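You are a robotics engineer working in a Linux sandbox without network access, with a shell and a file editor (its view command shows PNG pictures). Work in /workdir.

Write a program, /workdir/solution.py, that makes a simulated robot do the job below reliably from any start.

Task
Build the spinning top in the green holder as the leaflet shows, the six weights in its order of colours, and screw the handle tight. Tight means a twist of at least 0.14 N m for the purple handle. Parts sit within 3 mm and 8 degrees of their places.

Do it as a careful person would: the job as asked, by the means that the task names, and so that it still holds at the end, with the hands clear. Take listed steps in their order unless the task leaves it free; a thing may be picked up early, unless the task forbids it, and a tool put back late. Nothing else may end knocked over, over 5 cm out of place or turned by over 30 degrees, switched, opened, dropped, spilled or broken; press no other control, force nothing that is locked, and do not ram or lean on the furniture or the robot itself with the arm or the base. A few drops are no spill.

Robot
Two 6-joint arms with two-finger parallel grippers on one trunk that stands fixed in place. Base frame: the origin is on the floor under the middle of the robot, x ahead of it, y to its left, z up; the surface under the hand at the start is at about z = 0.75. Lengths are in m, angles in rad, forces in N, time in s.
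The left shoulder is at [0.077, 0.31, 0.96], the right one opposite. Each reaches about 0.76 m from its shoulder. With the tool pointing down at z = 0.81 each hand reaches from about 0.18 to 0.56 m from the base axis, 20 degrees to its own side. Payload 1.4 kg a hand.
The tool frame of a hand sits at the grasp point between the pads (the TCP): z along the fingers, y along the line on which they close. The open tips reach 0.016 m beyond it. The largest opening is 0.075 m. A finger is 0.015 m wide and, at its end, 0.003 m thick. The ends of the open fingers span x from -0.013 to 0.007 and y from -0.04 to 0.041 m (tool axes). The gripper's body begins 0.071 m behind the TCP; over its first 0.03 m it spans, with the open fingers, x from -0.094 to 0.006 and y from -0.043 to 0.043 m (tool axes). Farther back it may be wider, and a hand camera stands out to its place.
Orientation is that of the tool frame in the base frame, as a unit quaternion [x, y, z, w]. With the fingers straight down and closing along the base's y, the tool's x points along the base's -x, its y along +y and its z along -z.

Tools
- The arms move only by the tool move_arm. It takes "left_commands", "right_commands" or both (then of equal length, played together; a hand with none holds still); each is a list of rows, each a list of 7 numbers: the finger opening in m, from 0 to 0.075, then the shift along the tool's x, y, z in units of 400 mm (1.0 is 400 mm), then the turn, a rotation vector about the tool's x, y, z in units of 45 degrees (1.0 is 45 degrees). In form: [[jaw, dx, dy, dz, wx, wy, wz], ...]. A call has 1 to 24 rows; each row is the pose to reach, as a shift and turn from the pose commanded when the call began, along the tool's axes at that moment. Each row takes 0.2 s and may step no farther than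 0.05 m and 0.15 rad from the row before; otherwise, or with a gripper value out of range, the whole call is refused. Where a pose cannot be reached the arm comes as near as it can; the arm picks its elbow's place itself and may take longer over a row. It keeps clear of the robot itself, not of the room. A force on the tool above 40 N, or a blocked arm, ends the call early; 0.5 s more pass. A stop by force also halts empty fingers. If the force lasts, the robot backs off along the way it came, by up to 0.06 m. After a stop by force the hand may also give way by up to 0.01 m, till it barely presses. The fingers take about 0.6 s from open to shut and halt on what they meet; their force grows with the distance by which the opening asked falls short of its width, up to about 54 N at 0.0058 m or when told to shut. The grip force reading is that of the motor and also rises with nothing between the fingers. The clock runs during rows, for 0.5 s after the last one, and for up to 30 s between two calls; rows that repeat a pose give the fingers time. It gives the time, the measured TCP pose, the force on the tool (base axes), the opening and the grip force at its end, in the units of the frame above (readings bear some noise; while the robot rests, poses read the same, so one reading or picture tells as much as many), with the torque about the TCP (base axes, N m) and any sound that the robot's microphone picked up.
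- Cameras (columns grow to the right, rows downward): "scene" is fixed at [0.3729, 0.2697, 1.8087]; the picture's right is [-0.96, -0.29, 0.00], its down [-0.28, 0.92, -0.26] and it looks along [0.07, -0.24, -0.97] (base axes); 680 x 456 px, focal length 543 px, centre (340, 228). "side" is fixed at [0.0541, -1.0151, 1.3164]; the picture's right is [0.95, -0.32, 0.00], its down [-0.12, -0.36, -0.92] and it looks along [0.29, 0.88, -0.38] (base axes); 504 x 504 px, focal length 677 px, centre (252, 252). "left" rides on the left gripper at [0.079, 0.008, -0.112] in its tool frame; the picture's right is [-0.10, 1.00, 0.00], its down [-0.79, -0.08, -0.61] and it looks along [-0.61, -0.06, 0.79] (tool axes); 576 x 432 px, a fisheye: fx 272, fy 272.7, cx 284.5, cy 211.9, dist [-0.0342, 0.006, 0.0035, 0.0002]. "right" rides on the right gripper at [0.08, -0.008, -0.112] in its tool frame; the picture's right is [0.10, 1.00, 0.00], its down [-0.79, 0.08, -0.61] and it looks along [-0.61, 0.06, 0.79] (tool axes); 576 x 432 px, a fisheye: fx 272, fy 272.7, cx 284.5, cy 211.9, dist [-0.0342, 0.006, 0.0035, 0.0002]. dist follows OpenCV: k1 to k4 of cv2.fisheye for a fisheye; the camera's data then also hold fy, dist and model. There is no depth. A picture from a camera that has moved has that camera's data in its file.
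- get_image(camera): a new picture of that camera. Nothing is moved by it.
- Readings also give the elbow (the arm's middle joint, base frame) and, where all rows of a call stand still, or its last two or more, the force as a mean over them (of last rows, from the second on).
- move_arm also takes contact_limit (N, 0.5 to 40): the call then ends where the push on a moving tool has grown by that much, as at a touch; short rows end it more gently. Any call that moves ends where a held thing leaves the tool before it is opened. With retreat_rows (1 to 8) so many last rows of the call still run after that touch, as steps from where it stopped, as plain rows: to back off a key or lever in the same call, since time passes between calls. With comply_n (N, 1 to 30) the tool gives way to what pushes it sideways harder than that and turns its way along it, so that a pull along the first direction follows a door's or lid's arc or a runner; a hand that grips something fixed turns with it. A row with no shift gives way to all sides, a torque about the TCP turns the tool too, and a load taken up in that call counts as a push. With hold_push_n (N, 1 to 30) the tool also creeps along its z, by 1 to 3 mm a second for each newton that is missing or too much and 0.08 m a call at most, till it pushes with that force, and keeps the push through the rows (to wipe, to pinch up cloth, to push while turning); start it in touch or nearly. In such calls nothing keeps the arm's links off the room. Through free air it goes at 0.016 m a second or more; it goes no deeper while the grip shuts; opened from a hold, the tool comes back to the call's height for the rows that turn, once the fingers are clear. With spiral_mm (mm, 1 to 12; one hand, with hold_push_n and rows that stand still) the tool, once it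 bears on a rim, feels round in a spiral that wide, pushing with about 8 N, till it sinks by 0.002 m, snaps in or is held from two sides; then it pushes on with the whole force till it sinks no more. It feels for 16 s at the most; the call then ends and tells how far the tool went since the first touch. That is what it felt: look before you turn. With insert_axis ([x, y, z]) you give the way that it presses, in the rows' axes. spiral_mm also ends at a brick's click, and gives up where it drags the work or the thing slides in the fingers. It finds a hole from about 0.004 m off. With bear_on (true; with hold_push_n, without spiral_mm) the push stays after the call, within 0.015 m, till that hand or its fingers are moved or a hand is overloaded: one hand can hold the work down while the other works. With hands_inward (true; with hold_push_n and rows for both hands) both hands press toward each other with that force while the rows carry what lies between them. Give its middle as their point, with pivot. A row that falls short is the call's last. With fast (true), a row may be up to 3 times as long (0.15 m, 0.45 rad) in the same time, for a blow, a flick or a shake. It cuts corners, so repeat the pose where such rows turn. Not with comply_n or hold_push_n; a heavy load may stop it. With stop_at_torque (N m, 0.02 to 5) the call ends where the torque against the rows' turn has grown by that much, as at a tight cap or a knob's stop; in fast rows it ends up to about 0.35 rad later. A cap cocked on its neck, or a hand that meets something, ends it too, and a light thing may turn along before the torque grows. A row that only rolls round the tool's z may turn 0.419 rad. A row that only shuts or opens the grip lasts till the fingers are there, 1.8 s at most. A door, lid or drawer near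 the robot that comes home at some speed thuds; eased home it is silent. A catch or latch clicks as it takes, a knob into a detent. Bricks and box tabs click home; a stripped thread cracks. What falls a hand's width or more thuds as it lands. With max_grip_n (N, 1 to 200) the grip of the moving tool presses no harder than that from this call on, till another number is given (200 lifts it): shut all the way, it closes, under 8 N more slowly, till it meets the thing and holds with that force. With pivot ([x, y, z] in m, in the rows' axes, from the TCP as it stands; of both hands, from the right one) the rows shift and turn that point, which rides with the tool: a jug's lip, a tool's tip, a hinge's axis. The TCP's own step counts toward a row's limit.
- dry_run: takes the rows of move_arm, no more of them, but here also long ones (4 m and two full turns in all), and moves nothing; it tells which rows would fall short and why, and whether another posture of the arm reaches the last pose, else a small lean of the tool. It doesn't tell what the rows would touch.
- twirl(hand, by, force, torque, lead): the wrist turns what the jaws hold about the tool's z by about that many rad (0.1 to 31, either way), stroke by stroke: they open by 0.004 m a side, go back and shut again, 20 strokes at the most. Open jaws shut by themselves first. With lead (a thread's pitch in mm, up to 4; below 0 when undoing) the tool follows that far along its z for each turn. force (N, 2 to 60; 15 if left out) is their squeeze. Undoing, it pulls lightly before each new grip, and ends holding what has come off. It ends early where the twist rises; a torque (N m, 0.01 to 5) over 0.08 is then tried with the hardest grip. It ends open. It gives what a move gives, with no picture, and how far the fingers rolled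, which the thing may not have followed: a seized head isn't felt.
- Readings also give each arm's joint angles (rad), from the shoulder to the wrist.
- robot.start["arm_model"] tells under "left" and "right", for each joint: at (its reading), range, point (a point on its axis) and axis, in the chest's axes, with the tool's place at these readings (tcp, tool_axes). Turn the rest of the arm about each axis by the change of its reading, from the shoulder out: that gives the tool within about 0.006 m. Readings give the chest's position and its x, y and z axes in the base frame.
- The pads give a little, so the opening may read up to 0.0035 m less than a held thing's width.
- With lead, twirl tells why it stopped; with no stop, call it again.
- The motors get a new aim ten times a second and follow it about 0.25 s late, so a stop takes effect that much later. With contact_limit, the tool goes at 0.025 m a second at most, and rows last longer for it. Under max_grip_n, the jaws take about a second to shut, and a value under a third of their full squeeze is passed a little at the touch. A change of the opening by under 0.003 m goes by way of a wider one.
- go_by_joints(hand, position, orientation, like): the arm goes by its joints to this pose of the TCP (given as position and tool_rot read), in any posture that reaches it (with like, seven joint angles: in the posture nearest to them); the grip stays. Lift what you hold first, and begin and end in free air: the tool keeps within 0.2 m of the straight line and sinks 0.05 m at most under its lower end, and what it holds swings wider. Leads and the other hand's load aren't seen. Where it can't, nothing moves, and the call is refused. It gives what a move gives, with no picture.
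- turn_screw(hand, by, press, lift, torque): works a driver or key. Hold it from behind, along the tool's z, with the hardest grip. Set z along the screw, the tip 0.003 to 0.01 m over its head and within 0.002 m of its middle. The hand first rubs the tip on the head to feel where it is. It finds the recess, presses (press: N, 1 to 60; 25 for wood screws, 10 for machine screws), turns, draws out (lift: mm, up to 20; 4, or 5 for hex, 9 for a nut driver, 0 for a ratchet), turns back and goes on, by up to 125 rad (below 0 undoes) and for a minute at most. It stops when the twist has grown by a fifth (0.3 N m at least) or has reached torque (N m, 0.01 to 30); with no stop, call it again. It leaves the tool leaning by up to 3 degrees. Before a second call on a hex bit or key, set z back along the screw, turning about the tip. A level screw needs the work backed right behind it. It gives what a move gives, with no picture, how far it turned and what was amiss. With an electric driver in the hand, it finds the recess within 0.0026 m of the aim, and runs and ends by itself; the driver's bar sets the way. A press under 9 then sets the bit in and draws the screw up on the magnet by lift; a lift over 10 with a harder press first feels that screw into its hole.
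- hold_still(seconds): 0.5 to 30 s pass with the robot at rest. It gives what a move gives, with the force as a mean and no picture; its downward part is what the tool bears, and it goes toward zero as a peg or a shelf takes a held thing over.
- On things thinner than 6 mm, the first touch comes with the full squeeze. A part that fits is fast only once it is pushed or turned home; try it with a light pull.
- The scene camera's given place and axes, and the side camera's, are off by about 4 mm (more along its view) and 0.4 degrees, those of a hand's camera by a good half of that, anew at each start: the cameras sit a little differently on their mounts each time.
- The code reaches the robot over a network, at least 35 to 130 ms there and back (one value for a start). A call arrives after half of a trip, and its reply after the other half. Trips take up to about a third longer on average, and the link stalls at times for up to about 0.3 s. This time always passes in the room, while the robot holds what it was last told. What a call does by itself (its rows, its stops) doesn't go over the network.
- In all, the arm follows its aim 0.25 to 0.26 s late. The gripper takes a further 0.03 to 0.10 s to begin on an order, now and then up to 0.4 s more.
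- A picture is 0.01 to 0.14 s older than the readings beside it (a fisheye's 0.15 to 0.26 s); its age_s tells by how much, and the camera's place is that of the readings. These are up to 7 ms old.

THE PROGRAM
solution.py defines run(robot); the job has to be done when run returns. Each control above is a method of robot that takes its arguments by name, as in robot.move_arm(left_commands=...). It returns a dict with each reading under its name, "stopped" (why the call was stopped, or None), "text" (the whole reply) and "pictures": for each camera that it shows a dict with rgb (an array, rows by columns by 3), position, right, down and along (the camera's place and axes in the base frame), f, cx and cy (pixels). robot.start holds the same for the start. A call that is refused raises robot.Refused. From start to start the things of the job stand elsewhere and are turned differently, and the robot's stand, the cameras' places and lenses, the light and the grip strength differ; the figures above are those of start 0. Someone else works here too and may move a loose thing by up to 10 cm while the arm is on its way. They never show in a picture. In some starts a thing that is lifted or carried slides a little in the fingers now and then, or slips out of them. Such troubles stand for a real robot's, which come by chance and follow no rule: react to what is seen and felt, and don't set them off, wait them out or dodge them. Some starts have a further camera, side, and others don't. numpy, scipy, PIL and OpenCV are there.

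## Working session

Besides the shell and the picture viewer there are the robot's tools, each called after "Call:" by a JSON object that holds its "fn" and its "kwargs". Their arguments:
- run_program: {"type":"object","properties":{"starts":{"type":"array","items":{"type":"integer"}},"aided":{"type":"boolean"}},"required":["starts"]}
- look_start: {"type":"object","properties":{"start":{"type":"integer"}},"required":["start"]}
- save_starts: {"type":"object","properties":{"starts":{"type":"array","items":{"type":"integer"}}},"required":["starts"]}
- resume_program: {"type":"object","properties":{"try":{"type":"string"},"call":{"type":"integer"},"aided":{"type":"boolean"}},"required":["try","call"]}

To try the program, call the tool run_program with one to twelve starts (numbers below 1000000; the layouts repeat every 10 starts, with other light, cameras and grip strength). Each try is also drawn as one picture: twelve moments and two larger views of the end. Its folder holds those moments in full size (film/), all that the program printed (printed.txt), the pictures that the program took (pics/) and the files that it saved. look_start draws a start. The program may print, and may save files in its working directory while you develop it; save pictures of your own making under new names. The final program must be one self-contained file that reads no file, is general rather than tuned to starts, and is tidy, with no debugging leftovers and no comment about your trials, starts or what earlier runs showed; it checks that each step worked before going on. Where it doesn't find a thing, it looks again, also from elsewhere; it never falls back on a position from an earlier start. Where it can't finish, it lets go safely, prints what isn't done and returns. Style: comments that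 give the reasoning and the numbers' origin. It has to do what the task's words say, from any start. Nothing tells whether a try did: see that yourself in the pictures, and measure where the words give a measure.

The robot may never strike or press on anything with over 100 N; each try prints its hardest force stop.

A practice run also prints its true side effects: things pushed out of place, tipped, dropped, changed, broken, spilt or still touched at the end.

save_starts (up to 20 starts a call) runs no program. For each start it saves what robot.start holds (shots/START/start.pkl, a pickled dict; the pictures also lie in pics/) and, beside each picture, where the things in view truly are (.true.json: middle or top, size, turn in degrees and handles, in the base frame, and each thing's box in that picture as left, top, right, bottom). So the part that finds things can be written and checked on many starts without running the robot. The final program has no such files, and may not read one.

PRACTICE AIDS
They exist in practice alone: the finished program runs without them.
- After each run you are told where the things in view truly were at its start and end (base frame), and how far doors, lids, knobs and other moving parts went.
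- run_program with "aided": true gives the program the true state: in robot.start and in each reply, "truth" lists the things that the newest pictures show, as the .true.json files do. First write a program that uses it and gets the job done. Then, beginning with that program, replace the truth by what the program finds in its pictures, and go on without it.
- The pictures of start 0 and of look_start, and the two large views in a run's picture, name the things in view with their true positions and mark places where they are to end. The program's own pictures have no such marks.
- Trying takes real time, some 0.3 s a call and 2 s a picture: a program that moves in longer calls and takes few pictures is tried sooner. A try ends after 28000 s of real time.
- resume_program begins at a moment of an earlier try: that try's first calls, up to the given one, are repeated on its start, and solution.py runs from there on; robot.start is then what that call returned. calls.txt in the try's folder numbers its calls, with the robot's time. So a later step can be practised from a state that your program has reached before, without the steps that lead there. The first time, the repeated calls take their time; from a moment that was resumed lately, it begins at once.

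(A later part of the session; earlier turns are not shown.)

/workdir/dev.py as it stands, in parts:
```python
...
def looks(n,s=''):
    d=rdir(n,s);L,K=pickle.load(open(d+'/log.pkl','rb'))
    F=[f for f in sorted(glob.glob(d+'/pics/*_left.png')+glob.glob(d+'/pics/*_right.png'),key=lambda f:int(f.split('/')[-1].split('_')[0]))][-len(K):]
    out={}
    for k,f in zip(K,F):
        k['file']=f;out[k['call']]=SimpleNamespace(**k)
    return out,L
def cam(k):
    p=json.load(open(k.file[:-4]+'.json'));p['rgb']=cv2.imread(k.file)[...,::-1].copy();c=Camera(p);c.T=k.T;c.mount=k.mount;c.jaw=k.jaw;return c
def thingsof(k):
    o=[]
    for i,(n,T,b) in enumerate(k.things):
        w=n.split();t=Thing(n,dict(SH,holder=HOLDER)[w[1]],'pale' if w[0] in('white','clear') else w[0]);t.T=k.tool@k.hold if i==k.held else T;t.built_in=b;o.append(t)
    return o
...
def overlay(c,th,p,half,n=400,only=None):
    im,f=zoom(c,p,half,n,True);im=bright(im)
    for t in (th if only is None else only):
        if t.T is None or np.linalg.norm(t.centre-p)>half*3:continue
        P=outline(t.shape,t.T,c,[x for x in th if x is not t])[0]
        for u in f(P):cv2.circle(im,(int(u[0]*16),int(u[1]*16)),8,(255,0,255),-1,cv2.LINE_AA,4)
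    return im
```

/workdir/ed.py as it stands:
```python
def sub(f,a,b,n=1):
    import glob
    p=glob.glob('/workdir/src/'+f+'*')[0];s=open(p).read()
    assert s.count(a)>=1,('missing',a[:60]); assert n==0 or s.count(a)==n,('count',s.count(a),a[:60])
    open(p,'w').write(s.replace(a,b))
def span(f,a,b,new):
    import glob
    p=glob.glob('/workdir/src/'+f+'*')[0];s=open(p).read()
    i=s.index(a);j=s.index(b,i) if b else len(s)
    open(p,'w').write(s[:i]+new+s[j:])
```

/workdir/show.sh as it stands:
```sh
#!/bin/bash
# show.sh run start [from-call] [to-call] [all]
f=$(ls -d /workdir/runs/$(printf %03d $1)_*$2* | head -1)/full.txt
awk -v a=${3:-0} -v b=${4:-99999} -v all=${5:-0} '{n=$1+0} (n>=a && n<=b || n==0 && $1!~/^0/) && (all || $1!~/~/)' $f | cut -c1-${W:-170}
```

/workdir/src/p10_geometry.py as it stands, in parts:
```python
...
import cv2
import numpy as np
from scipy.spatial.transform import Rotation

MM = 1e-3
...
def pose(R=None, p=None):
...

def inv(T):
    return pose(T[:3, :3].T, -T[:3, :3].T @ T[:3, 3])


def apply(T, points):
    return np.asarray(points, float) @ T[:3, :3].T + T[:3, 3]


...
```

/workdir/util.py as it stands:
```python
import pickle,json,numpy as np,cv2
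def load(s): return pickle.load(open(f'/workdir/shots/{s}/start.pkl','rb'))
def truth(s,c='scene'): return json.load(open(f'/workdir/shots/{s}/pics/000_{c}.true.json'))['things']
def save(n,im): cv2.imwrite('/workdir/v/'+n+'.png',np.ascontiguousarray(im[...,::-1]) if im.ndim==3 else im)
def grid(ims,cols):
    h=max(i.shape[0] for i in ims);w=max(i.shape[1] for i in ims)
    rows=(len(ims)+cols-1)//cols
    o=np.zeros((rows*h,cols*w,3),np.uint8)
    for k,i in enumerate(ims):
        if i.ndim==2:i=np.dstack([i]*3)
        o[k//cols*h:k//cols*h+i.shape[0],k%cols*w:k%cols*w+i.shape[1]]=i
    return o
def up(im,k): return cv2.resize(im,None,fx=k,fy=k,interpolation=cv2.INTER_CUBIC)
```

Call:
{"fn": "run_program", "kwargs": {"starts": [10,12,17,18], "aided": true}}

```text
start 10: the program ran to its end; ended at 231 s after 166 calls; force stops 0; side effects: top weight is still touched; picture: runs/018_start10/film.png
truly, at the start (base frame, m): orange cone middle [0.336, 0.206, 0.777], turned 6.0 degrees; white ring middle [0.459, 0.189, 0.758], turned 34.0 degrees; green rotor middle [0.622, 0.147, 0.766], turned -138.0 degrees; red weight middle [0.402, -0.022, 0.761], turned -84.0 degrees; yellow weight middle [0.414, -0.099, 0.761], turned -86.0 degrees; blue weight middle [0.513, 0.12, 0.761], turned 87.0 degrees; red weight middle [0.422, -0.239, 0.761], turned -169.0 degrees; yellow weight middle [0.297, 0.023, 0.761], turned -41.0 degrees; blue weight middle [0.317, -0.16, 0.761], turned 176.0 degrees; clear cover middle [0.573, -0.059, 0.758], turned -89.0 degrees; purple handle middle [0.354, -0.002, 0.778], turned 58.0 degrees; brown cone middle [0.6, -0.211, 0.772], turned -10.0 degrees
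truly, at the end (base frame, m): orange cone middle [0.45, 0.05, 0.834], turned 30.0 degrees; white ring middle [0.45, 0.05, 0.847], turned 30.0 degrees; green rotor middle [0.45, 0.05, 0.866], turned -149.0 degrees; red weight middle [0.402, -0.022, 0.761], turned -84.0 degrees; yellow weight middle [0.414, -0.099, 0.761], turned -86.0 degrees; blue weight middle [0.499, 0.125, 0.93], turned 86.0 degrees; red weight middle [0.422, -0.239, 0.761], turned -169.0 degrees; yellow weight middle [0.297, 0.023, 0.761], turned -41.0 degrees; blue weight middle [0.317, -0.16, 0.761], turned 176.0 degrees; clear cover middle [0.573, -0.059, 0.758], turned -89.0 degrees; purple handle middle [0.354, -0.002, 0.778], turned 58.0 degrees; glue bottle middle [0.57, -0.5, 0.804], turned -80.0 degrees; cone holder middle [0.555, -0.61, 0.776], turned -90.0 degrees; leaflet middle [0.878, 0.114, 0.883], turned -95.0 degrees; brown cone middle [0.597, -0.359, 0.772], turned 174.0 degrees; brown cone middle [0.6, -0.211, 0.772], turned -10.0 degrees
Trouble: the blue weight cannot be fitted as it is held.
Trouble: the blue weight cannot be fitted as it is held.
Trouble: the blue weight cannot be fitted as it is held.
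Trouble: the blue weight cannot be fitted as it is held.
Trouble: the blue weight cannot be fitted as it is held.
Traceback (most recent call last):
  File "solution.py", line 1773, in run
    experiment(job) if 'experiment' in globals() else job.build()
                                                      ~~~~~~~~~^^
  File "solution.py", line 1703, in build
    self.persist(self.add, thing)
    ~~~~~~~~~~~~^^^^^^^^^^^^^^^^^
  File "solution.py", line 1690, in persist
    raise last
  File "solution.py", line 1685, in persist
    return step(*arguments)
  File "solution.py", line 1581, in add
    self.fit_in(self.out)
    ~~~~~~~~~~~^^^^^^^^^^
  File "solution.py", line 1467, in fit_in
    raise Trouble(f"the {thing.name} cannot be fitted as it is held")
sol.Trouble: the blue weight cannot be fitted as it is held

calls 166 t 230.9 cpu 28 tight False

start 12: the program ran to its end; ended at 1159 s after 758 calls; force stops 0; side effects: none; picture: runs/018_start12/film.png
truly, at the start (base frame, m): orange cone middle [0.386, 0.156, 0.777], turned 6.0 degrees; white ring middle [0.489, 0.216, 0.758], turned -67.0 degrees; green rotor middle [0.63, 0.156, 0.766], turned 143.0 degrees; red weight middle [0.385, -0.131, 0.761], turned 7.0 degrees; yellow weight middle [0.464, -0.198, 0.761], turned 13.0 degrees; blue weight middle [0.319, 0.026, 0.761], turned 153.0 degrees; red weight middle [0.417, -0.221, 0.761], turned -106.0 degrees; yellow weight middle [0.577, -0.139, 0.761], turned -82.0 degrees; blue weight middle [0.36, -0.23, 0.761], turned 94.0 degrees; clear cover middle [0.676, -0.035, 0.758], turned -82.0 degrees; purple handle middle [0.56, -0.062, 0.778], turned 119.0 degrees; brown cone middle [0.65, -0.261, 0.772], turned -10.0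 degrees
truly, at the end (base frame, m): orange cone middle [0.545, 0.134, 0.819], turned -69.0 degrees; white ring middle [0.55, 0.145, 0.811], turned 14.0 degrees; green rotor middle [0.556, 0.16, 0.802], turned 156.0 degrees; red weight middle [0.53, 0.158, 0.77], turned -82.0 degrees; yellow weight middle [0.522, 0.183, 0.799], turned -83.0 degrees; blue weight middle [0.566, 0.141, 0.767], turned 161.0 degrees; red weight middle [0.586, 0.174, 0.822], turned 26.0 degrees; yellow weight middle [0.594, 0.151, 0.793], turned -18.0 degrees; blue weight middle [0.55, 0.192, 0.825], turned -178.0 degrees; clear cover middle [0.565, 0.184, 0.788], turned 2.0 degrees; purple handle middle [0.577, 0.214, 0.77], turned -36.0 degrees; brown cone middle [0.65, -0.261, 0.772], turned -10.0 degrees; brown cone middle [0.75, -0.261, 0.772], turned -2.0 degrees; brown cone middle [0.647, -0.409, 0.772], turned 174.0 degrees; leaflet middle [0.875, 0.081, 0.883], turned -96.0 degrees
Trouble: the white ring is not where it was.
Trouble: the red weight is not where it was.
Trouble: the red weight is not where it was.
Trouble: the handle is not on the rod.
Trouble: the purple handle is nowhere to be seen.
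Trouble: the purple handle is nowhere to be seen.
Trouble: the purple handle is nowhere to be seen.
it([(thing.shape, T)], cameras, others, spread_about(T, apply(T, thing.shape.centre), [0.8, 0.8, 0.4], [1, 1, 3]), reaches=(4, 3, 2, 1.5))
  File "solution.py", line 707, in fit
    H, g = stiffness.copy(), stiffness @ gap(prior, T)
                                         ~~~^^^^^^^^^^
  File "solution.py", line 64, in gap
    return np.r_[A[:3, 3] - B[:3, 3], logr(A[:3, :3] @ B[:3, :3].T)]
                                      ~~~~^^^^^^^^^^^^^^^^^^^^^^^^^
  File "solution.py", line 21, in logr
    return Rotation.from_matrix(R).as_rotvec()
           ~~~~~~~~~~~~~~~~~~~~^^^
  File "scipy/spatial/transform/_rotation.pyx", line 1143, in scipy.spatial.transform._rotation.Rotation.from_matrix
ValueError: Non-positive determinant (left-handed or null coordinate frame) in rotation matrix 0: [[ 414730.3 1224386.2   86585.6]
 [1224386.2 3614690.6  255621.8]
 [  86585.6  255621.8   18079.4]].

calls 758 t 1158.5 cpu 109 tight False

start 17: the program ran to its end; ended at 881 s after 611 calls; force stops 0; side effects: none; picture: runs/018_start17/film.png
truly, at the start (base frame, m): orange cone middle [0.336, 0.206, 0.777], turned 6.0 degrees; white ring middle [0.446, 0.249, 0.758], turned 4.0 degrees; green rotor middle [0.62, 0.109, 0.766], turned -59.0 degrees; red weight middle [0.4, -0.108, 0.761], turned 3.0 degrees; yellow weight middle [0.466, -0.08, 0.761], turned -84.0 degrees; blue weight middle [0.437, -0.194, 0.761], turned -161.0 degrees; red weight middle [0.42, -0.242, 0.761], turned 84.0 degrees; yellow weight middle [0.354, 0.065, 0.761], turned -145.0 degrees; blue weight middle [0.351, -0.145, 0.761], turned 10.0 degrees; clear cover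 middle [0.58, -0.045, 0.758], turned -11.0 degrees; purple handle middle [0.505, 0.163, 0.778], turned -127.0 degrees; brown cone middle [0.6, -0.211, 0.772], turned -10.0 degrees; brown cone middle [0.597, -0.359, 0.772], turned 174.0 degrees
truly, at the end (base frame, m): orange cone middle [0.364, 0.019, 0.806], turned 100.0 degrees; white ring middle [0.351, 0.019, 0.804], turned -100.0 degrees; green rotor middle [0.332, 0.019, 0.803], turned -90.0 degrees; red weight middle [0.329, -0.001, 0.766], turned 134.0 degrees; yellow weight middle [0.324, -0.021, 0.801], turned -96.0 degrees; blue weight middle [0.327, 0.039, 0.766], turned -65.0 degrees; red weight middle [0.319, 0.04, 0.833], turned 73.0 degrees; yellow weight middle [0.323, 0.06, 0.799], turned -45.0 degrees; blue weight middle [0.32, -0.001, 0.834], turned 117.0 degrees; clear cover middle [0.302, 0.019, 0.8], turned 117.0 degrees; purple handle middle [0.265, 0.019, 0.796], turned 86.0 degrees; brown cone middle [0.6, -0.211, 0.772], turned -10.0 degrees; brown cone middle [0.7, -0.211, 0.772], turned -2.0 degrees; brown cone middle [0.597, -0.359, 0.772], turned 174.0 degrees
Trouble: the red weight is not seen in its place.
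Trouble: the handle is not on the rod.
Trouble: the purple handle is nowhere to be seen.
Trouble: a pose is out of reach.
Trouble: the purple handle is nowhere to be seen.
eated
    seen = fit([(thing.shape, T)], cameras, others, spread_about(T, apply(T, thing.shape.centre), [0.8, 0.8, 0.4], [1, 1, 3]), reaches=(4, 3, 2, 1.5))
  File "solution.py", line 707, in fit
    H, g = stiffness.copy(), stiffness @ gap(prior, T)
                                         ~~~^^^^^^^^^^
  File "solution.py", line 64, in gap
    return np.r_[A[:3, 3] - B[:3, 3], logr(A[:3, :3] @ B[:3, :3].T)]
                                      ~~~~^^^^^^^^^^^^^^^^^^^^^^^^^
  File "solution.py", line 21, in logr
    return Rotation.from_matrix(R).as_rotvec()
           ~~~~~~~~~~~~~~~~~~~~^^^
  File "scipy/spatial/transform/_rotation.pyx", line 1143, in scipy.spatial.transform._rotation.Rotation.from_matrix
ValueError: Non-positive determinant (left-handed or null coordinate frame) in rotation matrix 0: [[   89.6    99.  -2671.2]
 [   99.    109.3 -2950.4]
 [-2671.2 -2950.4 79640.8]].

calls 611 t 881.4 cpu 77 tight False

start 18: the program ran to its end; ended at 513 s after 348 calls; force stops 2, the hardest at 40 N; side effects: top weight is still touched; picture: runs/018_start18/film.png
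truly, at the start (base frame, m): orange cone middle [0.233, 0.101, 0.777], turned 51.0 degrees; white ring middle [0.262, 0.253, 0.758], turned 38.0 degrees; green rotor middle [0.506, 0.256, 0.766], turned 128.0 degrees; red weight middle [0.453, -0.036, 0.761], turned 59.0 degrees; yellow weight middle [0.593, -0.113, 0.761], turned 114.0 degrees; blue weight middle [0.505, 0.02, 0.761], turned 87.0 degrees; red weight middle [0.712, 0.132, 0.761], turned -118.0 degrees; yellow weight middle [0.5, -0.108, 0.761], turned 126.0 degrees; blue weight middle [0.535, -0.147, 0.761], turned 154.0 degrees; clear cover middle [0.571, 0.102, 0.758], turned -46.0 degrees; purple handle middle [0.327, 0.001, 0.778], turned -72.0 degrees; leaflet middle [0.675, 0.393, 0.883], turned -41.0 degrees; olive crate middle [0.29, 0.615, 0.815], turned -48.0 degrees
truly, at the end (base frame, m): orange cone middle [0.424, 0.07, 0.834], turned 75.0 degrees; white ring middle [0.424, 0.07, 0.847], turned -45.0 degrees; green rotor middle [0.425, 0.07, 0.865], turned 75.0 degrees; red weight middle [0.453, -0.036, 0.761], turned 59.0 degrees; yellow weight middle [0.414, 0.031, 0.869], turned 139.0 degrees; blue weight middle [0.453, 0.041, 0.869], turned 90.0 degrees; red weight middle [0.386, 0.06, 0.87], turned -140.0 degrees; yellow weight middle [0.5, -0.108, 0.761], turned 126.0 degrees; blue weight middle [0.535, -0.149, 0.924], turned 153.0 degrees; clear cover middle [0.571, 0.102, 0.758], turned -46.0 degrees; purple handle middle [0.327, 0.001, 0.778], turned -72.0 degrees; olive crate middle [0.287, 0.64, 0.815], turned -47.0 degrees; brown cone middle [0.715, -0.007, 0.772], turned 35.0 degrees; brown cone middle [0.817, -0.114, 0.772], turned -141.0 degrees; brown cone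 middle [0.786, 0.064, 0.772], turned 43.0 degrees; small black tray middle [0.838, 0.011, 0.775], turned -45.0 degrees
Trouble: the white ring is not where it was.
Trouble: the white ring is not where it was.
Trouble: stopped in row 3 (left hand): the force on the tool passed its limit at 40 N (the readings are from after the stop); the commanded pose is now the measured one.
Trouble: the blue weight cannot be fitted as it is held.
Trouble: the blue weight cannot be fitted as it is held.
Trouble: the blue weight cannot be fitted as it is held.
Trouble: the blue weight cannot be fitted as it is held.
Trouble: the blue weight cannot be fitted as it is held.
Traceback (most recent call last):
  File "solution.py", line 1773, in run
    experiment(job) if 'experiment' in globals() else job.build()
                                                      ~~~~~~~~~^^
  File "solution.py", line 1703, in build
    self.persist(self.add, thing)
    ~~~~~~~~~~~~^^^^^^^^^^^^^^^^^
  File "solution.py", line 1690, in persist
    raise last
  File "solution.py", line 1685, in persist
    return step(*arguments)
  File "solution.py", line 1581, in add
    self.fit_in(self.out)
    ~~~~~~~~~~~^^^^^^^^^^
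  File "solution.py", line 1467, in fit_in
    raise Trouble(f"the {thing.name} cannot be fitted as it is held")
sol.Trouble: the blue weight cannot be fitted as it is held

calls 348 t 513.2 cpu 50 tight False
```

```bash
cd /workdir; W=150 ./show.sh 18 start12 | grep -v '^ *File\|^   ' | head -120
```

```text
40 leaflet 7 {('blue', 'yellow', 'red', 'blue', 'yellow', 'red')}
40 ASIDE purple handle [564.4 -56.3] [480.0 -280.0]
79   in hand 0.67 [-0.5 -0.1 0.3 0.1 -0.4 -0.1] err(4.0 7.0 1.4)z905 t0.8/1 0
82   in hand 0.68 [0.2 -0.1 -0.4 0.0 0.1 -0.1] err(3.1 5.8 1.5)z883 t0.3/0 0
92 SEATED orange cone 0.63 [1.1 1.5 0.7 -0.1 -0.5 0.2] err(3.9 6.4 0.4)z834 t0.5/0
98   on table 0.12 [4.9 0.7] 10
98 TROUBLE the white ring is not where it was
106   on table 0.44 [-0.0 0.0] 15
115   in hand 0.35 [-0.3 0.6 0.3 -0.4 -0.0 0.3] err(4.8 6.1 -0.3)z787 t0.5/0 17
121   in hand 0.35 [-0.1 -0.1 0.0 0.6 0.1 0.8] err(4.1 5.2 0.1)z926 t0.1/1 14
134 SEATED white ring 0.66 [-0.2 0.2 1.0 -1.0 -1.0 -0.1] err(3.8 6.5 0.2)z847 t1.0/0
143   on table 0.43 [-0.2 0.0] 12
168 SEATED green rotor 0.45 [-0.1 -0.3 1.4 -0.1 -0.5 -0.0] err(3.4 6.1 -0.4)z866 t0.3/0
196 SEATED blue weight 0.60 [0.1 -0.0 -0.1 -0.7 -0.6 -0.0] err(1.6 7.3 0.8)z869 t1.3/1
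210   in hand 0.74 [-2.4 -0.2 3.4 -0.1 -2.4 0.1] err(6.1 8.3 -1.4)z788 t2.3/0 19
226 SEATED yellow weight 0.63 [-0.2 -1.7 -0.7 0.0 0.5 -0.1] err(3.7 6.6 0.3)z869 t1.3/1
229   on table 0.00 [11.0 6.8] 0
229 TROUBLE the red weight is not where it was
234   on table 0.00 [-10.4 -9.6] 27
234 TROUBLE the red weight is not where it was
243 NOT SEATED red weight 0.00 [-0.2 0.3 0.0 -0.6 0.6 0.1] none
295   in hand 0.73 [-2.6 0.9 3.2 0.0 -2.5 -0.0] err(6.7 7.9 -2.4)z789 t2.6/0 25
310 SEATED red weight 0.43 [0.9 0.5 0.4 -1.0 -1.0 -0.0] err(1.6 7.0 -2.3)z873 t0.9/29
323   in hand 0.71 [-3.0 0.1 3.3 -0.2 -2.3 0.1] err(5.9 8.4 -1.6)z789 t2.3/0 20
338 SEATED blue weight 0.46 [0.7 0.5 0.5 -0.3 -0.6 -0.0] err(2.5 6.5 -1.9)z873 t0.4/30
351   in hand 0.75 [-2.8 0.8 3.3 0.1 -2.5 -0.0] err(6.9 8.2 -1.8)z788 t2.3/0 28
366 SEATED yellow weight 0.60 [-1.7 -1.7 -0.4 -1.1 0.9 0.1] err(3.8 8.3 0.0)z870 t1.9/1
382   in hand 0.71 [-0.8 1.4 2.7 0.3 3.8 -0.2] err(6.4 5.3 -2.2)z789 t3.9/0 12
397 SEATED red weight 0.61 [-0.4 1.6 -0.0 1.6 1.7 0.0] err(4.7 8.4 -0.3)z870 t2.6/0
397  plan clear cover right cost 6.3 lean 50 twist -0
427 SEATED clear cover 0.24 [-0.6 -0.3 1.0 -1.1 0.6 0.1] err(3.8 8.4 -1.2)z892 t1.6/4
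457 SEATED purple handle 0.67 [-0.9 -0.3 0.2 0.4 0.8 -0.2] err(3.6 7.9 1.0)z934 t1.4/0
529 TROUBLE the handle is not on the rod
538 NOT SEATED purple handle 0.01 [0.1 -0.7 -0.3 -0.0 0.9 0.7] none
577 found purple handle 0.00 none
590   ! move_arm ['heard: thud']
604 found purple handle 0.00 none
604 TROUBLE the purple handle is nowhere to be seen
611 NOT SEATED purple handle 0.00 [0.2 0.8 -0.2 0.6 0.1 0.8] none
650 found purple handle 0.09 none
677 found purple handle 0.13 none
677 TROUBLE the purple handle is nowhere to be seen
684 NOT SEATED purple handle 0.00 [0.4 -0.2 0.1 -0.2 0.0 1.0] none
724 found purple handle 0.09 none
751 found purple handle 0.14 none
751 TROUBLE the purple handle is nowhere to be seen
758 it([(thing.shape, T)], cameras, others, spread_about(T, apply(T, thing.shape.centre), [0.8, 0.8, 0.4], [1, 1, 3]), reaches=(4, 3, 2, 1.5))
ValueError: Non-positive determinant (left-handed or null coordinate frame) in rotation matrix 0: [[ 414730.3 1224386.2   86585.6]
 [1224386.2 3614690.6  255621.8]
 [  86585.6  255621.8   18079.4]].

758 calls 758 t 1158.5 cpu 109 tight False
```

View /workdir/runs/018_start12/film.png

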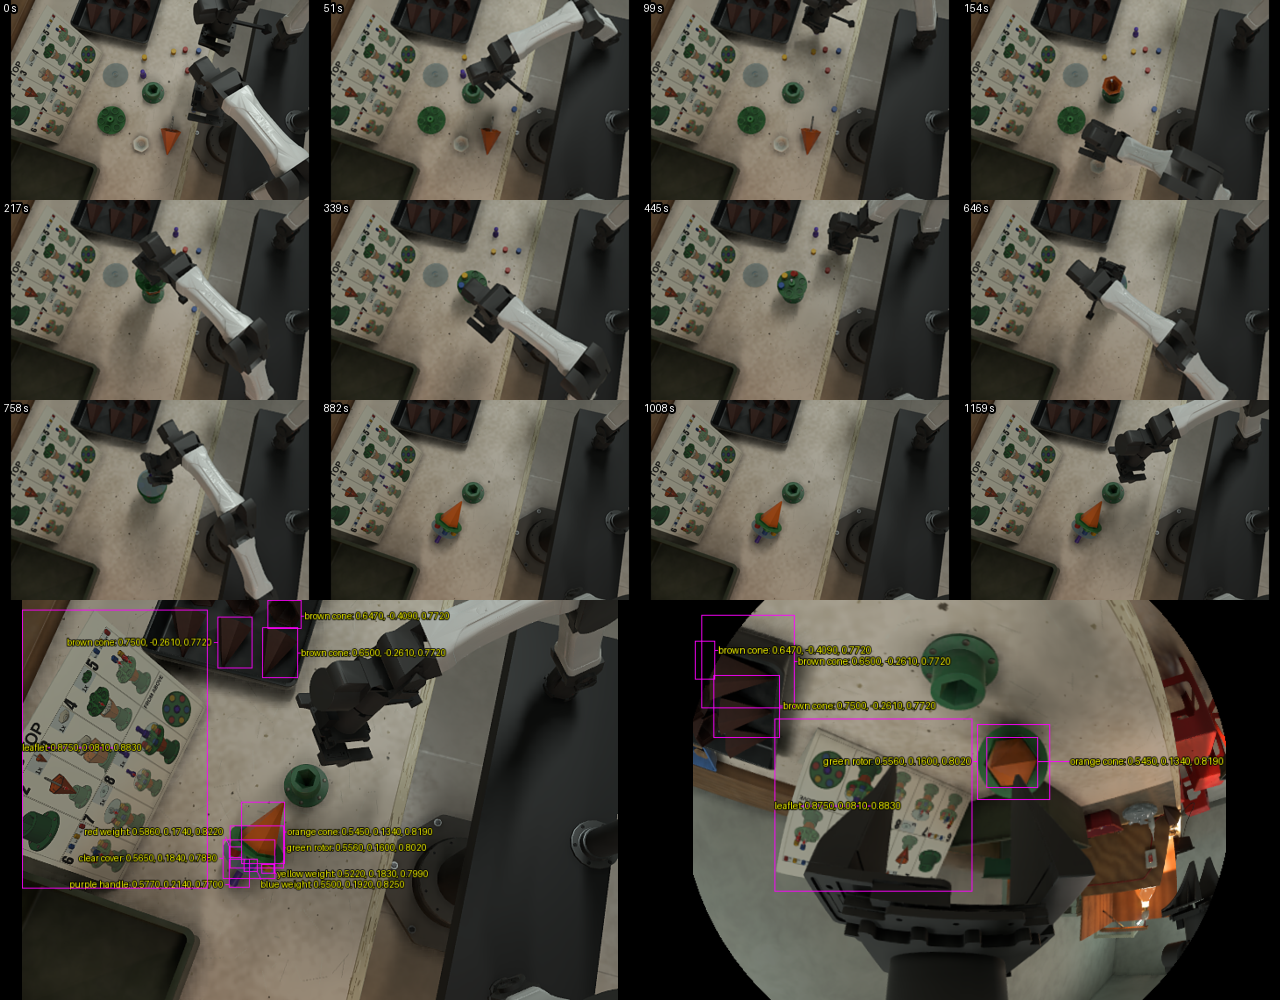

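```bash
cd /workdir && W=150 ./show.sh 18 start12 440 530 1 | grep -v 'settle\|route' | head -70; echo; W=150 ./show.sh 18 start17 | grep -v '^ *File\|^    ' | head -60
```

```text
440~   look right 24 [0.3 0.0 -0.0] [-0.0 -0.1 -0.1]
440~  in hand 0.57 [-0.5 -0.1 -0.6 -0.2 1.2 0.1] err(3.9 7.6 -0.1)z806 t1.3/0 24
443~   look right 23 [0.3 0.1 -0.4] [0.0 0.0 -0.0]
443~  in hand 0.56 [0.1 -0.0 -0.0 0.0 0.7 -0.0] err(3.0 8.2 1.1)z962 t1.2/1 23
443~  top [-0.4 -1.6 0.4 -0.4 0.1 -0.0] err(3.4 7.6 0.3)z834 t0.8/0
446~   look right 24 [0.6 -0.4 -0.1] [0.0 -0.0 -0.1]
446~  in hand 0.56 [0.1 -0.0 -0.2 -0.0 0.1 0.0] err(2.7 8.0 1.1)z945 t0.9/1 24
446~  top [-0.0 -1.0 0.5 -0.4 -0.2 -0.1] err(3.1 7.1 0.8)z834 t0.9/0
448~   lower lag 1.4 [7.5 3.5 4.7]
449~   lower lag 0.2 [6.1 4.4 3.5]
454~   look right 23 [0.5 -0.4 0.1] [0.1 0.0 0.0]
457~   look right 24 [0.2 0.1 -0.1] [0.1 0.0 0.1]
457 SEATED purple handle 0.67 [-0.9 -0.3 0.2 0.4 0.8 -0.2] err(3.6 7.9 1.0)z934 t1.4/0
457~CHECKPOINT screw t=618 cpu=65
461~   look left 7 [0.4 0.4 0.8] [0.1 -0.1 -0.0]
461~  top [0.3 -0.4 -0.3 -0.2 0.0 -1.3] err(3.5 6.9 0.5)z834 t1.0/0
464~   look left 10 [-0.1 -0.7 0.7] [0.0 -0.1 -0.2]
464~  top [0.4 -0.8 0.2 -0.2 -0.2 1.0] err(3.5 6.5 0.7)z834 t1.2/0
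471~  stroke gap 7.9 twist 0.04 [-0.9 -0.2 0.1] False (0.934, 83.0)
475~   look left 15 [0.9 1.2 0.4] [0.1 -0.1 0.1]
475~  top [0.1 -0.4 -0.1 -0.1 -0.0 -0.6] err(3.6 6.3 0.6)z834 t1.2/0
479~  stroke gap 7.7 twist 0.07 [1.5 0.3 0.9] False (0.934, -46.0)
483~   look left 12 [0.8 0.9 0.7] [-0.0 -0.1 0.1]
483~  top [-0.4 0.5 -0.1 0.2 0.2 -0.1] err(3.4 6.5 0.5)z834 t1.1/0
487~  stroke gap 7.4 twist 0.09 [-4.6 1.0 0.1] False (0.933, -176.0)
491~   look left 12 [0.9 1.0 0.5] [-0.0 -0.1 0.1]
491~  top [-0.0 -0.0 -0.1 0.1 -0.2 -1.2] err(3.1 6.3 0.4)z834 t0.7/0
497~  stroke gap 7.0 twist 0.07 [-4.5 1.5 -0.1] False (0.933, 55.0)
501~   look left 14 [0.7 0.5 0.2] [0.0 -0.1 0.1]
501~  top [-0.7 0.8 -0.1 0.3 0.2 0.5] err(2.7 6.7 0.3)z834 t0.0/0
506~  stroke gap 6.8 twist 0.05 [-4.7 1.9 0.1] False (0.932, -73.0)
510~   look left 11 [0.5 0.6 0.2] [0.0 -0.1 0.1]
510~  top [0.1 0.1 -0.2 0.0 0.0 -0.6] err(2.9 6.9 0.1)z834 t0.0/0
515~  stroke gap 6.9 twist 0.12 [-5.1 2.0 -0.5] False (0.932, -201.0)
519~   look left 12 [0.9 0.8 0.0] [0.0 -0.1 0.1]
519~  top [0.0 -0.1 -0.2 -0.1 0.2 -0.5] err(3.2 7.0 0.0)z834 t0.0/0
525~  stroke gap 6.5 twist 0.06 [-0.2 0.4 -0.2] False (0.932, 30.0)
529~   look left 12 [0.6 0.8 0.3] [0.0 -0.1 0.1]
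529~  top [-0.0 -0.0 -0.2 0.3 0.4 -0.8] err(3.9 7.0 0.2)z834 t0.0/0
529 TROUBLE the handle is not on the rod
  File "solution.py", line 707, in fit
    H, g = stiffness.copy(), stiffness @ gap(prior, T)
                                         ~~~^^^^^^^^^^
  File "solution.py", line 64, in gap
    return np.r_[A[:3, 3] - B[:3, 3], logr(A[:3, :3] @ B[:3, :3].T)]
                                      ~~~~^^^^^^^^^^^^^^^^^^^^^^^^^
  File "solution.py", line 21, in logr
    return Rotation.from_matrix(R).as_rotvec()
           ~~~~~~~~~~~~~~~~~~~~^^^
  File "scipy/spatial/transform/_rotation.pyx", line 1143, in scipy.spatial.transform._rotation.Rotation.from_matrix
ValueError: Non-positive determinant (left-handed or null coordinate frame) in rotation matrix 0: [[ 414730.3 1224386.2   86585.6]
 [1224386.2 3614690.6  255621.8]
 [  86585.6  255621.8   18079.4]].


40 leaflet 4 {('blue', 'yellow', 'red', 'blue', 'yellow', 'red')}
69 SEATED orange cone 0.66 [0.2 1.4 0.4 0.4 -0.0 0.3] err(-1.1 0.9 0.1)z834 t0.4/0
78   on table 0.45 [0.6 -0.1] 20
103 SEATED white ring 0.63 [0.2 -0.1 0.7 -0.8 -1.0 -0.7] err(-0.6 0.3 -0.2)z847 t1.1/0
135 SEATED green rotor 0.45 [0.2 -0.9 1.2 -0.8 -0.7 -0.2] err(-0.1 0.0 -0.7)z866 t0.5/0
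154   in hand 0.48 [-0.2 -0.3 2.4 0.1 3.4 -0.1] err(0.4 0.2 -0.5)z883 t3.4/1 24
164 SEATED blue weight 0.57 [-0.2 0.8 -0.2 -0.3 -0.4 -0.0] err(-1.4 1.0 -0.6)z870 t0.1/0
180   in hand 0.70 [0.3 -0.8 0.3 0.3 3.1 -0.1] err(1.7 1.4 -0.7)z787 t3.6/0 13
195 SEATED yellow weight 0.66 [-0.7 -0.4 -0.2 0.7 -1.0 -0.1] err(-1.6 -0.2 -0.3)z870 t0.7/0
210   in hand 0.65 [-2.6 -1.0 3.3 0.0 -2.0 -0.0] err(2.3 1.9 -2.0)z789 t1.7/0 24
225 NOT SEATED red weight 0.63 [-1.9 -2.4 -0.7 -1.9 1.1 0.3] none
225 TROUBLE the red weight is not seen in its place
233 SEATED red weight 0.73 [-0.0 -0.3 -1.1 0.2 -1.2 -0.1] err(-0.8 0.5 -0.2)z869 t1.2/1
248   in hand 0.70 [-3.2 -1.2 3.5 0.2 -2.4 -0.1] err(2.8 1.6 -2.4)z790 t2.3/0 23
262 SEATED blue weight 0.71 [-0.9 -0.9 -0.4 0.8 -0.7 -0.1] err(-1.7 0.6 -0.1)z870 t1.7/1
291 SEATED yellow weight 0.56 [-0.8 1.1 -0.1 1.0 0.3 0.0] err(-1.4 1.6 0.5)z870 t1.7/1
305   in hand 0.66 [-2.6 -0.2 3.0 0.0 -2.7 -0.0] err(2.5 1.7 -1.5)z789 t2.5/0 23
314   BLOCKED red weight [1.1 2.3 5.5] [5.4 4.7 5.5]
320   BLOCKED red weight [1.0 1.7 5.2] [3.4 3.5 7.8]
324   BLOCKED red weight [0.9 2.2 5.3] [4.3 3.0 6.5]
330   BLOCKED red weight [0.2 0.4 6.0] [4.6 3.5 6.0]
338   BLOCKED red weight [-0.9 3.7 5.4] [3.6 3.8 5.9]
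354 SEATED red weight 0.54 [0.1 -1.5 -0.5 1.0 -1.1 0.3] err(-1.5 1.8 -0.7)z870 t0.6/0
383 SEATED clear cover 0.37 [0.1 0.0 0.7 -0.1 -0.7 -0.1] err(-3.1 0.5 0.3)z890 t0.0/0
415 SEATED purple handle 0.62 [-1.2 0.3 1.3 0.7 -0.2 -0.2] err(-2.3 0.8 0.8)z934 t0.0/0
445 TROUBLE the handle is not on the rod
453 NOT SEATED purple handle 0.00 [-0.6 -0.9 0.5 0.2 0.5 -1.8] none
493 found purple handle 0.00 none
520 found purple handle 0.00 none
520 TROUBLE the purple handle is nowhere to be seen
527 NOT SEATED purple handle 0.00 [0.0 0.0 0.0 0.0 0.0 -0.0] none
530 TROUBLE a pose is out of reach
538 NOT SEATED purple handle 0.00 [0.0 0.0 0.0 0.0 -0.0 0.0] none
577 found purple handle 0.00 none
604 found purple handle 0.00 none
604 TROUBLE the purple handle is nowhere to be seen
611 eated
ValueError: Non-positive determinant (left-handed or null coordinate frame) in rotation matrix 0: [[   89.6    99.  -2671.2]
 [   99.    109.3 -2950.4]
 [-2671.2 -2950.4 79640.8]].

611 calls 611 t 881.4 cpu 77 tight False
```

```bash
cd /workdir && python - <<'E'
from ed import *
sub('p10','''def inv(T):
    return pose(T[:3, :3].T, -T[:3, :3].T @ T[:3, 3])


''','')
sub('p10','import numpy as np\n','import numpy as np\nfrom numpy.linalg import inv\n')
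E
W=150 ./show.sh 18 start12 283 340 1 | grep -v 'route' | head -80
cat > d1.py <<'E'
from dev import *
K,L=looks(18,12)
ims=[]
for c in K:
    if 290<=c<=312:
        k=K[c];ca=cam(k);th=thingsof(k)
        im=overlay(ca,th,apply(k.tool,[0,0,.015]) if c<309 else np.array([.5,0,.87]),.035 if c<309 else .07,400);cv2.putText(im,str(c),(5,20),0,.7,(255,255,255),2);ims.append(im)
save('a',grid(ims,4))
E
python d1.py
```

```text
285~   look right 30 [-0.4 -0.3 -0.2] [0.0 0.0 0.0]
285~  on table 0.72 [-0.4 0.2] 30
288~   look right 17 [-0.0 -1.0 0.5] [0.0 -0.0 -0.1]
288~  on table 0.61 [0.0 -0.2] 17
291~   look right 21 [-0.2 0.3 1.1] [-0.0 -0.0 0.1]
291~  on table 0.61 [-0.1 -0.6] 21
291~   settle [-0.6 -0.4 -1.3] [0.2 0.2 -0.2]
295~   look right 25 [-0.3 -0.2 0.1] [0.0 0.0 -0.0]
295   in hand 0.73 [-2.6 0.9 3.2 0.0 -2.5 -0.0] err(6.7 7.9 -2.4)z789 t2.6/0 25
298~   look right 27 [0.3 -0.3 -0.1] [0.1 0.0 -0.1]
298~  in hand 0.61 [0.4 -0.0 -0.1 -0.1 0.5 0.0] err(5.6 8.9 -1.9)z907 t1.3/3 27
298~  top [-0.1 -0.2 -0.1 -0.2 0.2 0.0] err(3.0 7.1 -0.2)z834 t1.2/1
298~  top [0.0 -0.0 0.0 -0.1 0.0 -0.0] err(3.7 7.7 1.7)z865 t1.3/1
301~   look right 30 [0.8 -0.8 -0.5] [0.1 0.0 -0.1]
301~  in hand 0.59 [0.1 -0.0 -0.3 0.2 -0.3 -0.1] err(5.2 9.4 -1.6)z882 t1.3/4 30
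301~  top [0.3 -0.1 0.2 -0.1 -0.2 0.0] err(3.0 7.1 0.0)z834 t1.0/1
301~  top [-0.0 -0.0 0.0 -0.0 0.0 -0.0] err(3.6 7.6 2.0)z865 t1.1/1
301~   settle [1.0 0.9 0.9] [-0.1 -0.3 0.1]
302~   settle [-0.3 0.7 -0.6] [-0.2 -0.1 0.1]
303~   lower lag 3.6 [3.6 1.6 7.4]
304~   lower lag 3.2 [1.5 0.0 10.6]
307~   look right 35 [0.6 -1.0 -0.1] [0.0 0.1 -0.1]
310~   look right 34 [0.0 0.1 -0.5] [0.0 0.1 -0.0]
310 SEATED red weight 0.43 [0.9 0.5 0.4 -1.0 -1.0 -0.0] err(1.6 7.0 -2.3)z873 t0.9/29
310~CHECKPOINT blue weight t=436 cpu=50
310~ plan blue weight right cost 0.0 lean 24 twist 0
313~   look right 19 [-0.4 0.8 -0.7] [-0.0 0.1 0.1]
313~  on table 0.72 [-0.0 -0.1] 19
316~   look right 18 [0.1 -0.0 0.2] [0.0 -0.0 0.0]
316~  on table 0.62 [-0.3 -0.2] 18
319~   look right 17 [0.4 -0.4 0.5] [0.0 -0.1 0.0]
319~  on table 0.61 [-0.1 -0.1] 17
319~   settle [0.4 0.8 0.1] [0.2 0.1 0.0]
323~   look right 20 [-0.0 -0.5 -0.1] [0.0 0.0 -0.1]
323   in hand 0.71 [-3.0 0.1 3.3 -0.2 -2.3 0.1] err(5.9 8.4 -1.6)z789 t2.3/0 20
326~   look right 33 [-0.2 0.5 -0.5] [-0.0 0.0 0.1]
326~  in hand 0.49 [-0.0 0.1 0.1 0.1 -0.4 -0.1] err(4.8 9.8 -1.3)z905 t0.9/4 33
326~  top [-0.0 0.2 -0.1 -0.0 0.1 0.6] err(3.1 8.3 -0.1)z834 t1.1/1
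326~  top [0.0 0.1 -0.0 -0.0 -0.1 0.1] err(3.8 8.0 1.9)z865 t1.1/1
329~   look right 32 [-0.2 0.5 -0.2] [0.0 0.0 0.1]
329~  in hand 0.55 [0.1 -0.1 -0.1 0.1 0.2 -0.0] err(5.6 8.8 -1.6)z887 t1.0/4 32
329~  top [0.2 0.2 -0.1 0.2 -0.0 -0.1] err(3.2 8.2 -0.1)z834 t1.1/1
329~  top [0.1 -0.0 -0.0 -0.1 -0.1 -0.0] err(4.0 7.8 1.8)z865 t1.0/1
329~   settle [0.5 0.2 -3.7] [0.5 -0.0 0.1]
330~   settle [0.2 0.5 -0.4] [0.6 -0.1 -0.0]
331~   lower lag 3.0 [5.5 3.1 8.9]
332~   lower lag 2.6 [3.7 3.3 10.2]
335~   look right 34 [-0.3 0.9 0.3] [0.0 -0.0 0.1]
338~   look right 31 [-0.5 0.9 -0.4] [-0.0 0.0 0.1]
338 SEATED blue weight 0.46 [0.7 0.5 0.5 -0.3 -0.6 -0.0] err(2.5 6.5 -1.9)z873 t0.4/30
338~CHECKPOINT yellow weight t=467 cpu=52
338~ plan yellow weight right cost 0.0 lean 24 twist 0
  File "solution.py", line 707, in fit
    H, g = stiffness.copy(), stiffness @ gap(prior, T)
                                         ~~~^^^^^^^^^^
  File "solution.py", line 64, in gap
    return np.r_[A[:3, 3] - B[:3, 3], logr(A[:3, :3] @ B[:3, :3].T)]
                                      ~~~~^^^^^^^^^^^^^^^^^^^^^^^^^
  File "solution.py", line 21, in logr
    return Rotation.from_matrix(R).as_rotvec()
           ~~~~~~~~~~~~~~~~~~~~^^^
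  File "scipy/spatial/transform/_rotation.pyx", line 1143, in scipy.spatial.transform._rotation.Rotation.from_matrix
ValueError: Non-positive determinant (left-handed or null coordinate frame) in rotation matrix 0: [[ 414730.3 1224386.2   86585.6]
 [1224386.2 3614690.6  255621.8]
 [  86585.6  255621.8   18079.4]].
```

View /workdir/v/a.png

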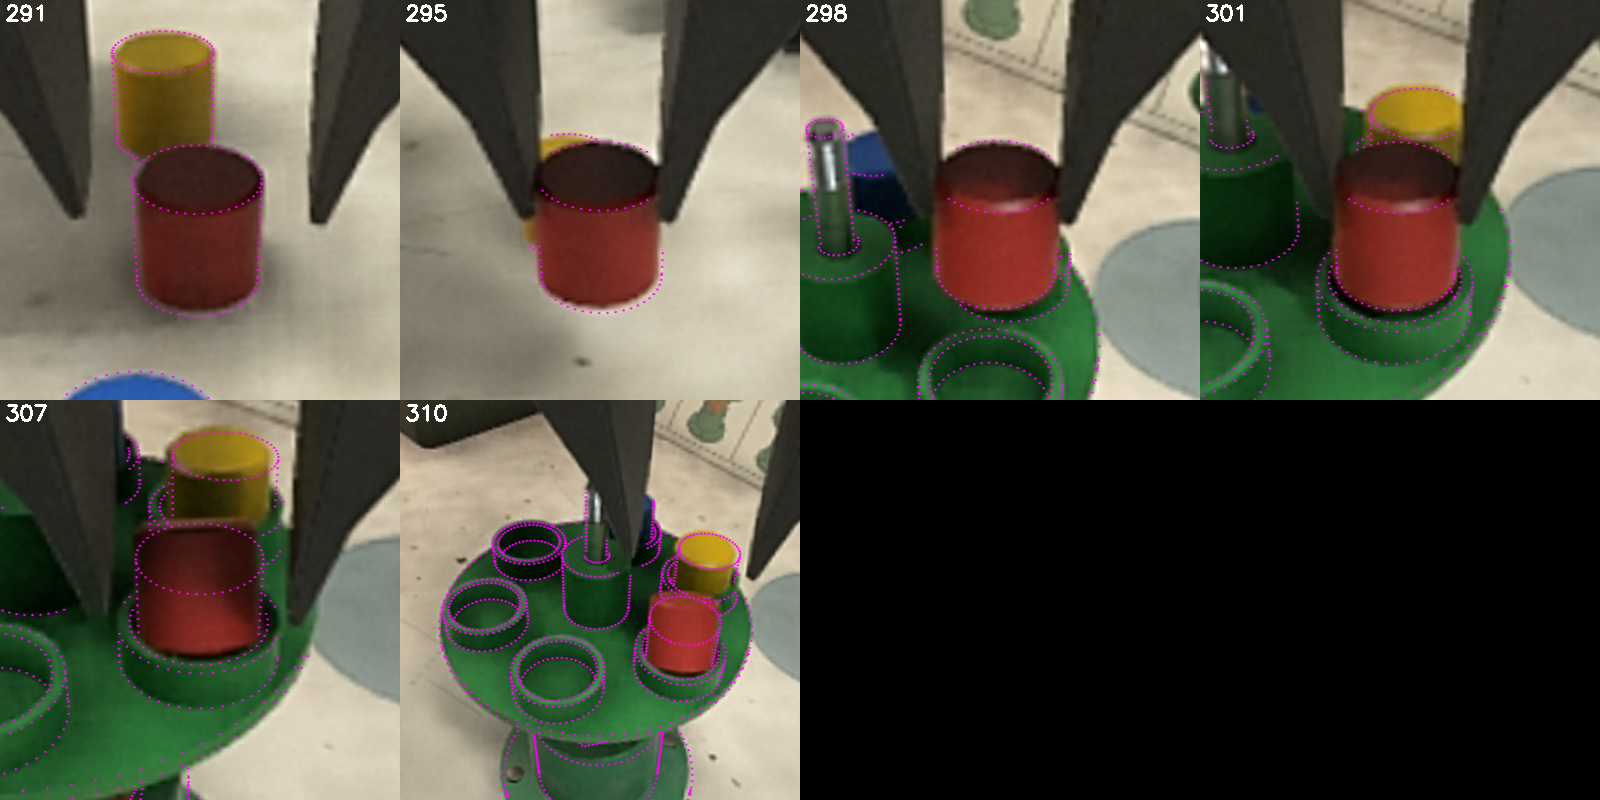

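```bash
cd /workdir && W=150 ./show.sh 18 start18 | grep '^[0-9]' | head -50; W=150 ./show.sh 18 start10 | grep '^[0-9]'; W=150 ./show.sh 18 start10 145 166 1| grep '^[0-9]'
```

```text
40 leaflet 9 {('blue', 'yellow', 'red', 'blue', 'yellow', 'red')}
40 ASIDE blue weight [501.6 18.2] [405.0 -85.0]
54   in hand 0.69 [-2.6 -1.7 3.3 0.0 -2.3 -0.0] err(-1.6 -3.5 -2.1)z789 t2.3/0 23
92 SEATED orange cone 0.59 [-0.4 0.1 0.9 -0.1 -0.0 0.4] err(-5.4 -1.0 0.7)z834 t0.1/0
98   on table 0.04 [1.3 4.1] 25
98 TROUBLE the white ring is not where it was
105   on table 0.27 [-3.9 -4.2] 0
105 TROUBLE the white ring is not where it was
113 NOT SEATED white ring 0.00 [0.6 -0.7 -0.2 -0.9 -3.4 -2.5] none
152 found white ring 0.50 err(-6.4 -1.8 -0.4)z758 t0.0/0
183 SEATED white ring 0.63 [0.5 -0.3 0.3 -0.8 -0.8 0.0] err(-4.5 -2.0 0.1)z847 t0.9/0
192   on table 0.43 [-0.0 -0.0] 11
219 SEATED green rotor 0.49 [0.5 0.0 0.8 -0.5 -0.2 0.1] err(-4.6 -2.3 0.1)z866 t0.3/0
234   in hand 0.64 [-2.8 -1.7 3.2 0.2 -3.1 -0.1] err(-2.8 -4.4 -2.2)z789 t3.0/0 17
250 SEATED blue weight 0.44 [-0.1 -0.2 -0.2 0.1 0.1 -0.0] err(-6.2 -0.7 0.9)z869 t0.7/1
281 SEATED yellow weight 0.61 [-1.1 -1.2 -0.2 -1.3 1.1 0.2] err(-5.1 -3.2 1.0)z869 t2.0/1
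287   ! hold_still ['stops so far: 1, the hardest at 40 N', 'stopped (left hand): the force on the tool passed its limit at 40 N (the readings are fro
288   on table 0.43 [-0.3 3.9] 0
289   ! move_arm ['stops so far: 1, the hardest at 40 N']
290   ! hold_still ['stops so far: 1, the hardest at 40 N']
292   ! move_arm ['stops so far: 1, the hardest at 40 N']
293   ! move_arm ['stops so far: 1, the hardest at 40 N']
294   ! move_arm ['stops so far: 2, the hardest at 40 N', 'stopped in row 3 (left hand): the force on the tool passed its limit at 40 N (the readings 
294 TROUBLE stopped in row 3 (left hand): the force on the tool passed its limit at 40 N (the readings are from after the stop); the commanded pose is
295   ! hold_still ['stops so far: 2, the hardest at 40 N']
296   ! move_arm ['stops so far: 2, the hardest at 40 N']
297   ! move_arm ['stops so far: 2, the hardest at 40 N']
298   ! move_arm ['stops so far: 2, the hardest at 40 N']
299   ! hold_still ['stops so far: 2, the hardest at 40 N']
301   ! move_arm ['stops so far: 2, the hardest at 40 N']
302   ! hold_still ['stops so far: 2, the hardest at 40 N']
304   ! move_arm ['stops so far: 2, the hardest at 40 N']
305   ! hold_still ['stops so far: 2, the hardest at 40 N']
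307   ! move_arm ['stops so far: 2, the hardest at 40 N']
308   ! move_arm ['stops so far: 2, the hardest at 40 N']
309   ! move_arm ['stops so far: 2, the hardest at 40 N']
310   ! hold_still ['stops so far: 2, the hardest at 40 N']
311   in hand 0.71 [1.2 -0.7 -1.5 -0.1 0.8 0.0] err(-1.0 -2.8 0.5)z789 t0.9/0 0
312   ! move_arm ['stops so far: 2, the hardest at 40 N']
313   ! hold_still ['stops so far: 2, the hardest at 40 N']
315   ! move_arm ['stops so far: 2, the hardest at 40 N']
316   ! hold_still ['stops so far: 2, the hardest at 40 N']
318   ! move_arm ['stops so far: 2, the hardest at 40 N']
319   ! move_arm ['stops so far: 2, the hardest at 40 N']
320   ! move_arm ['stops so far: 2, the hardest at 40 N']
321   ! move_arm ['stops so far: 2, the hardest at 40 N']
322   ! hold_still ['stops so far: 2, the hardest at 40 N']
324   ! move_arm ['stops so far: 2, the hardest at 40 N']
325   ! hold_still ['stops so far: 2, the hardest at 40 N']
326 SEATED red weight 0.61 [-0.4 0.4 -0.4 1.2 0.2 -0.1] err(-5.5 -2.7 0.4)z870 t2.6/1
40 leaflet 6 {('blue', 'yellow', 'red', 'blue', 'yellow', 'red')}
72 SEATED orange cone 0.66 [0.7 0.7 0.1 0.4 -0.1 0.3] err(1.6 0.2 -0.2)z834 t0.4/0
81   on table 0.44 [0.1 -0.2] 16
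91   in hand 0.34 [-0.0 0.0 0.0 -0.3 -0.1 -0.5] err(2.8 -0.1 -1.2)z926 t0.9/1 17
105 SEATED white ring 0.66 [0.4 0.2 1.0 -0.6 -0.7 -0.5] err(2.3 0.1 -0.2)z847 t0.9/0
114   on table 0.43 [-0.7 0.2] 10
144 SEATED green rotor 0.46 [0.4 -0.1 1.4 -0.5 -0.6 -0.1] err(2.4 -0.1 -0.7)z866 t0.5/0
144  plan blue weight left cost 5.0 lean 45 twist -81
159 TROUBLE the blue weight cannot be fitted as it is held
160 TROUBLE the blue weight cannot be fitted as it is held
162 TROUBLE the blue weight cannot be fitted as it is held
164 TROUBLE the blue weight cannot be fitted as it is held
166 TROUBLE the blue weight cannot be fitted as it is held
166 Traceback (most recent call last):
166 calls 166 t 230.9 cpu 28 tight False
147~   look left 10 [-0.8 -0.8 -0.1] [0.0 0.1 -0.1]
147~  on table 0.67 [0.4 -0.1] 10
150~   look left 14 [-0.4 -0.3 -0.0] [0.0 0.1 -0.0]
150~  on table 0.61 [-0.1 -0.6] 14
153~   look left 13 [0.1 0.9 0.1] [0.0 0.1 0.1]
153~  on table 0.55 [0.2 -0.4] 13
153~   settle [-1.1 -1.7 0.3] [0.2 0.1 -0.3]
154~   settle [-1.8 0.4 0.6] [0.1 0.1 -0.4]
155~   settle [-0.2 0.4 1.8] [0.1 -0.1 -0.4]
159~   look left 19 [-0.0 0.8 -0.7] [0.0 0.1 0.1]
159~  in hand 0.66 [0.2 1.0 -0.9 0.1 1.2 -0.1] err(2.4 0.8 -0.1)z791 t1.2/0 19
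159 TROUBLE the blue weight cannot be fitted as it is held
160 TROUBLE the blue weight cannot be fitted as it is held
162 TROUBLE the blue weight cannot be fitted as it is held
164 TROUBLE the blue weight cannot be fitted as it is held
166 TROUBLE the blue weight cannot be fitted as it is held
166 Traceback (most recent call last):
166 calls 166 t 230.9 cpu 28 tight False
```

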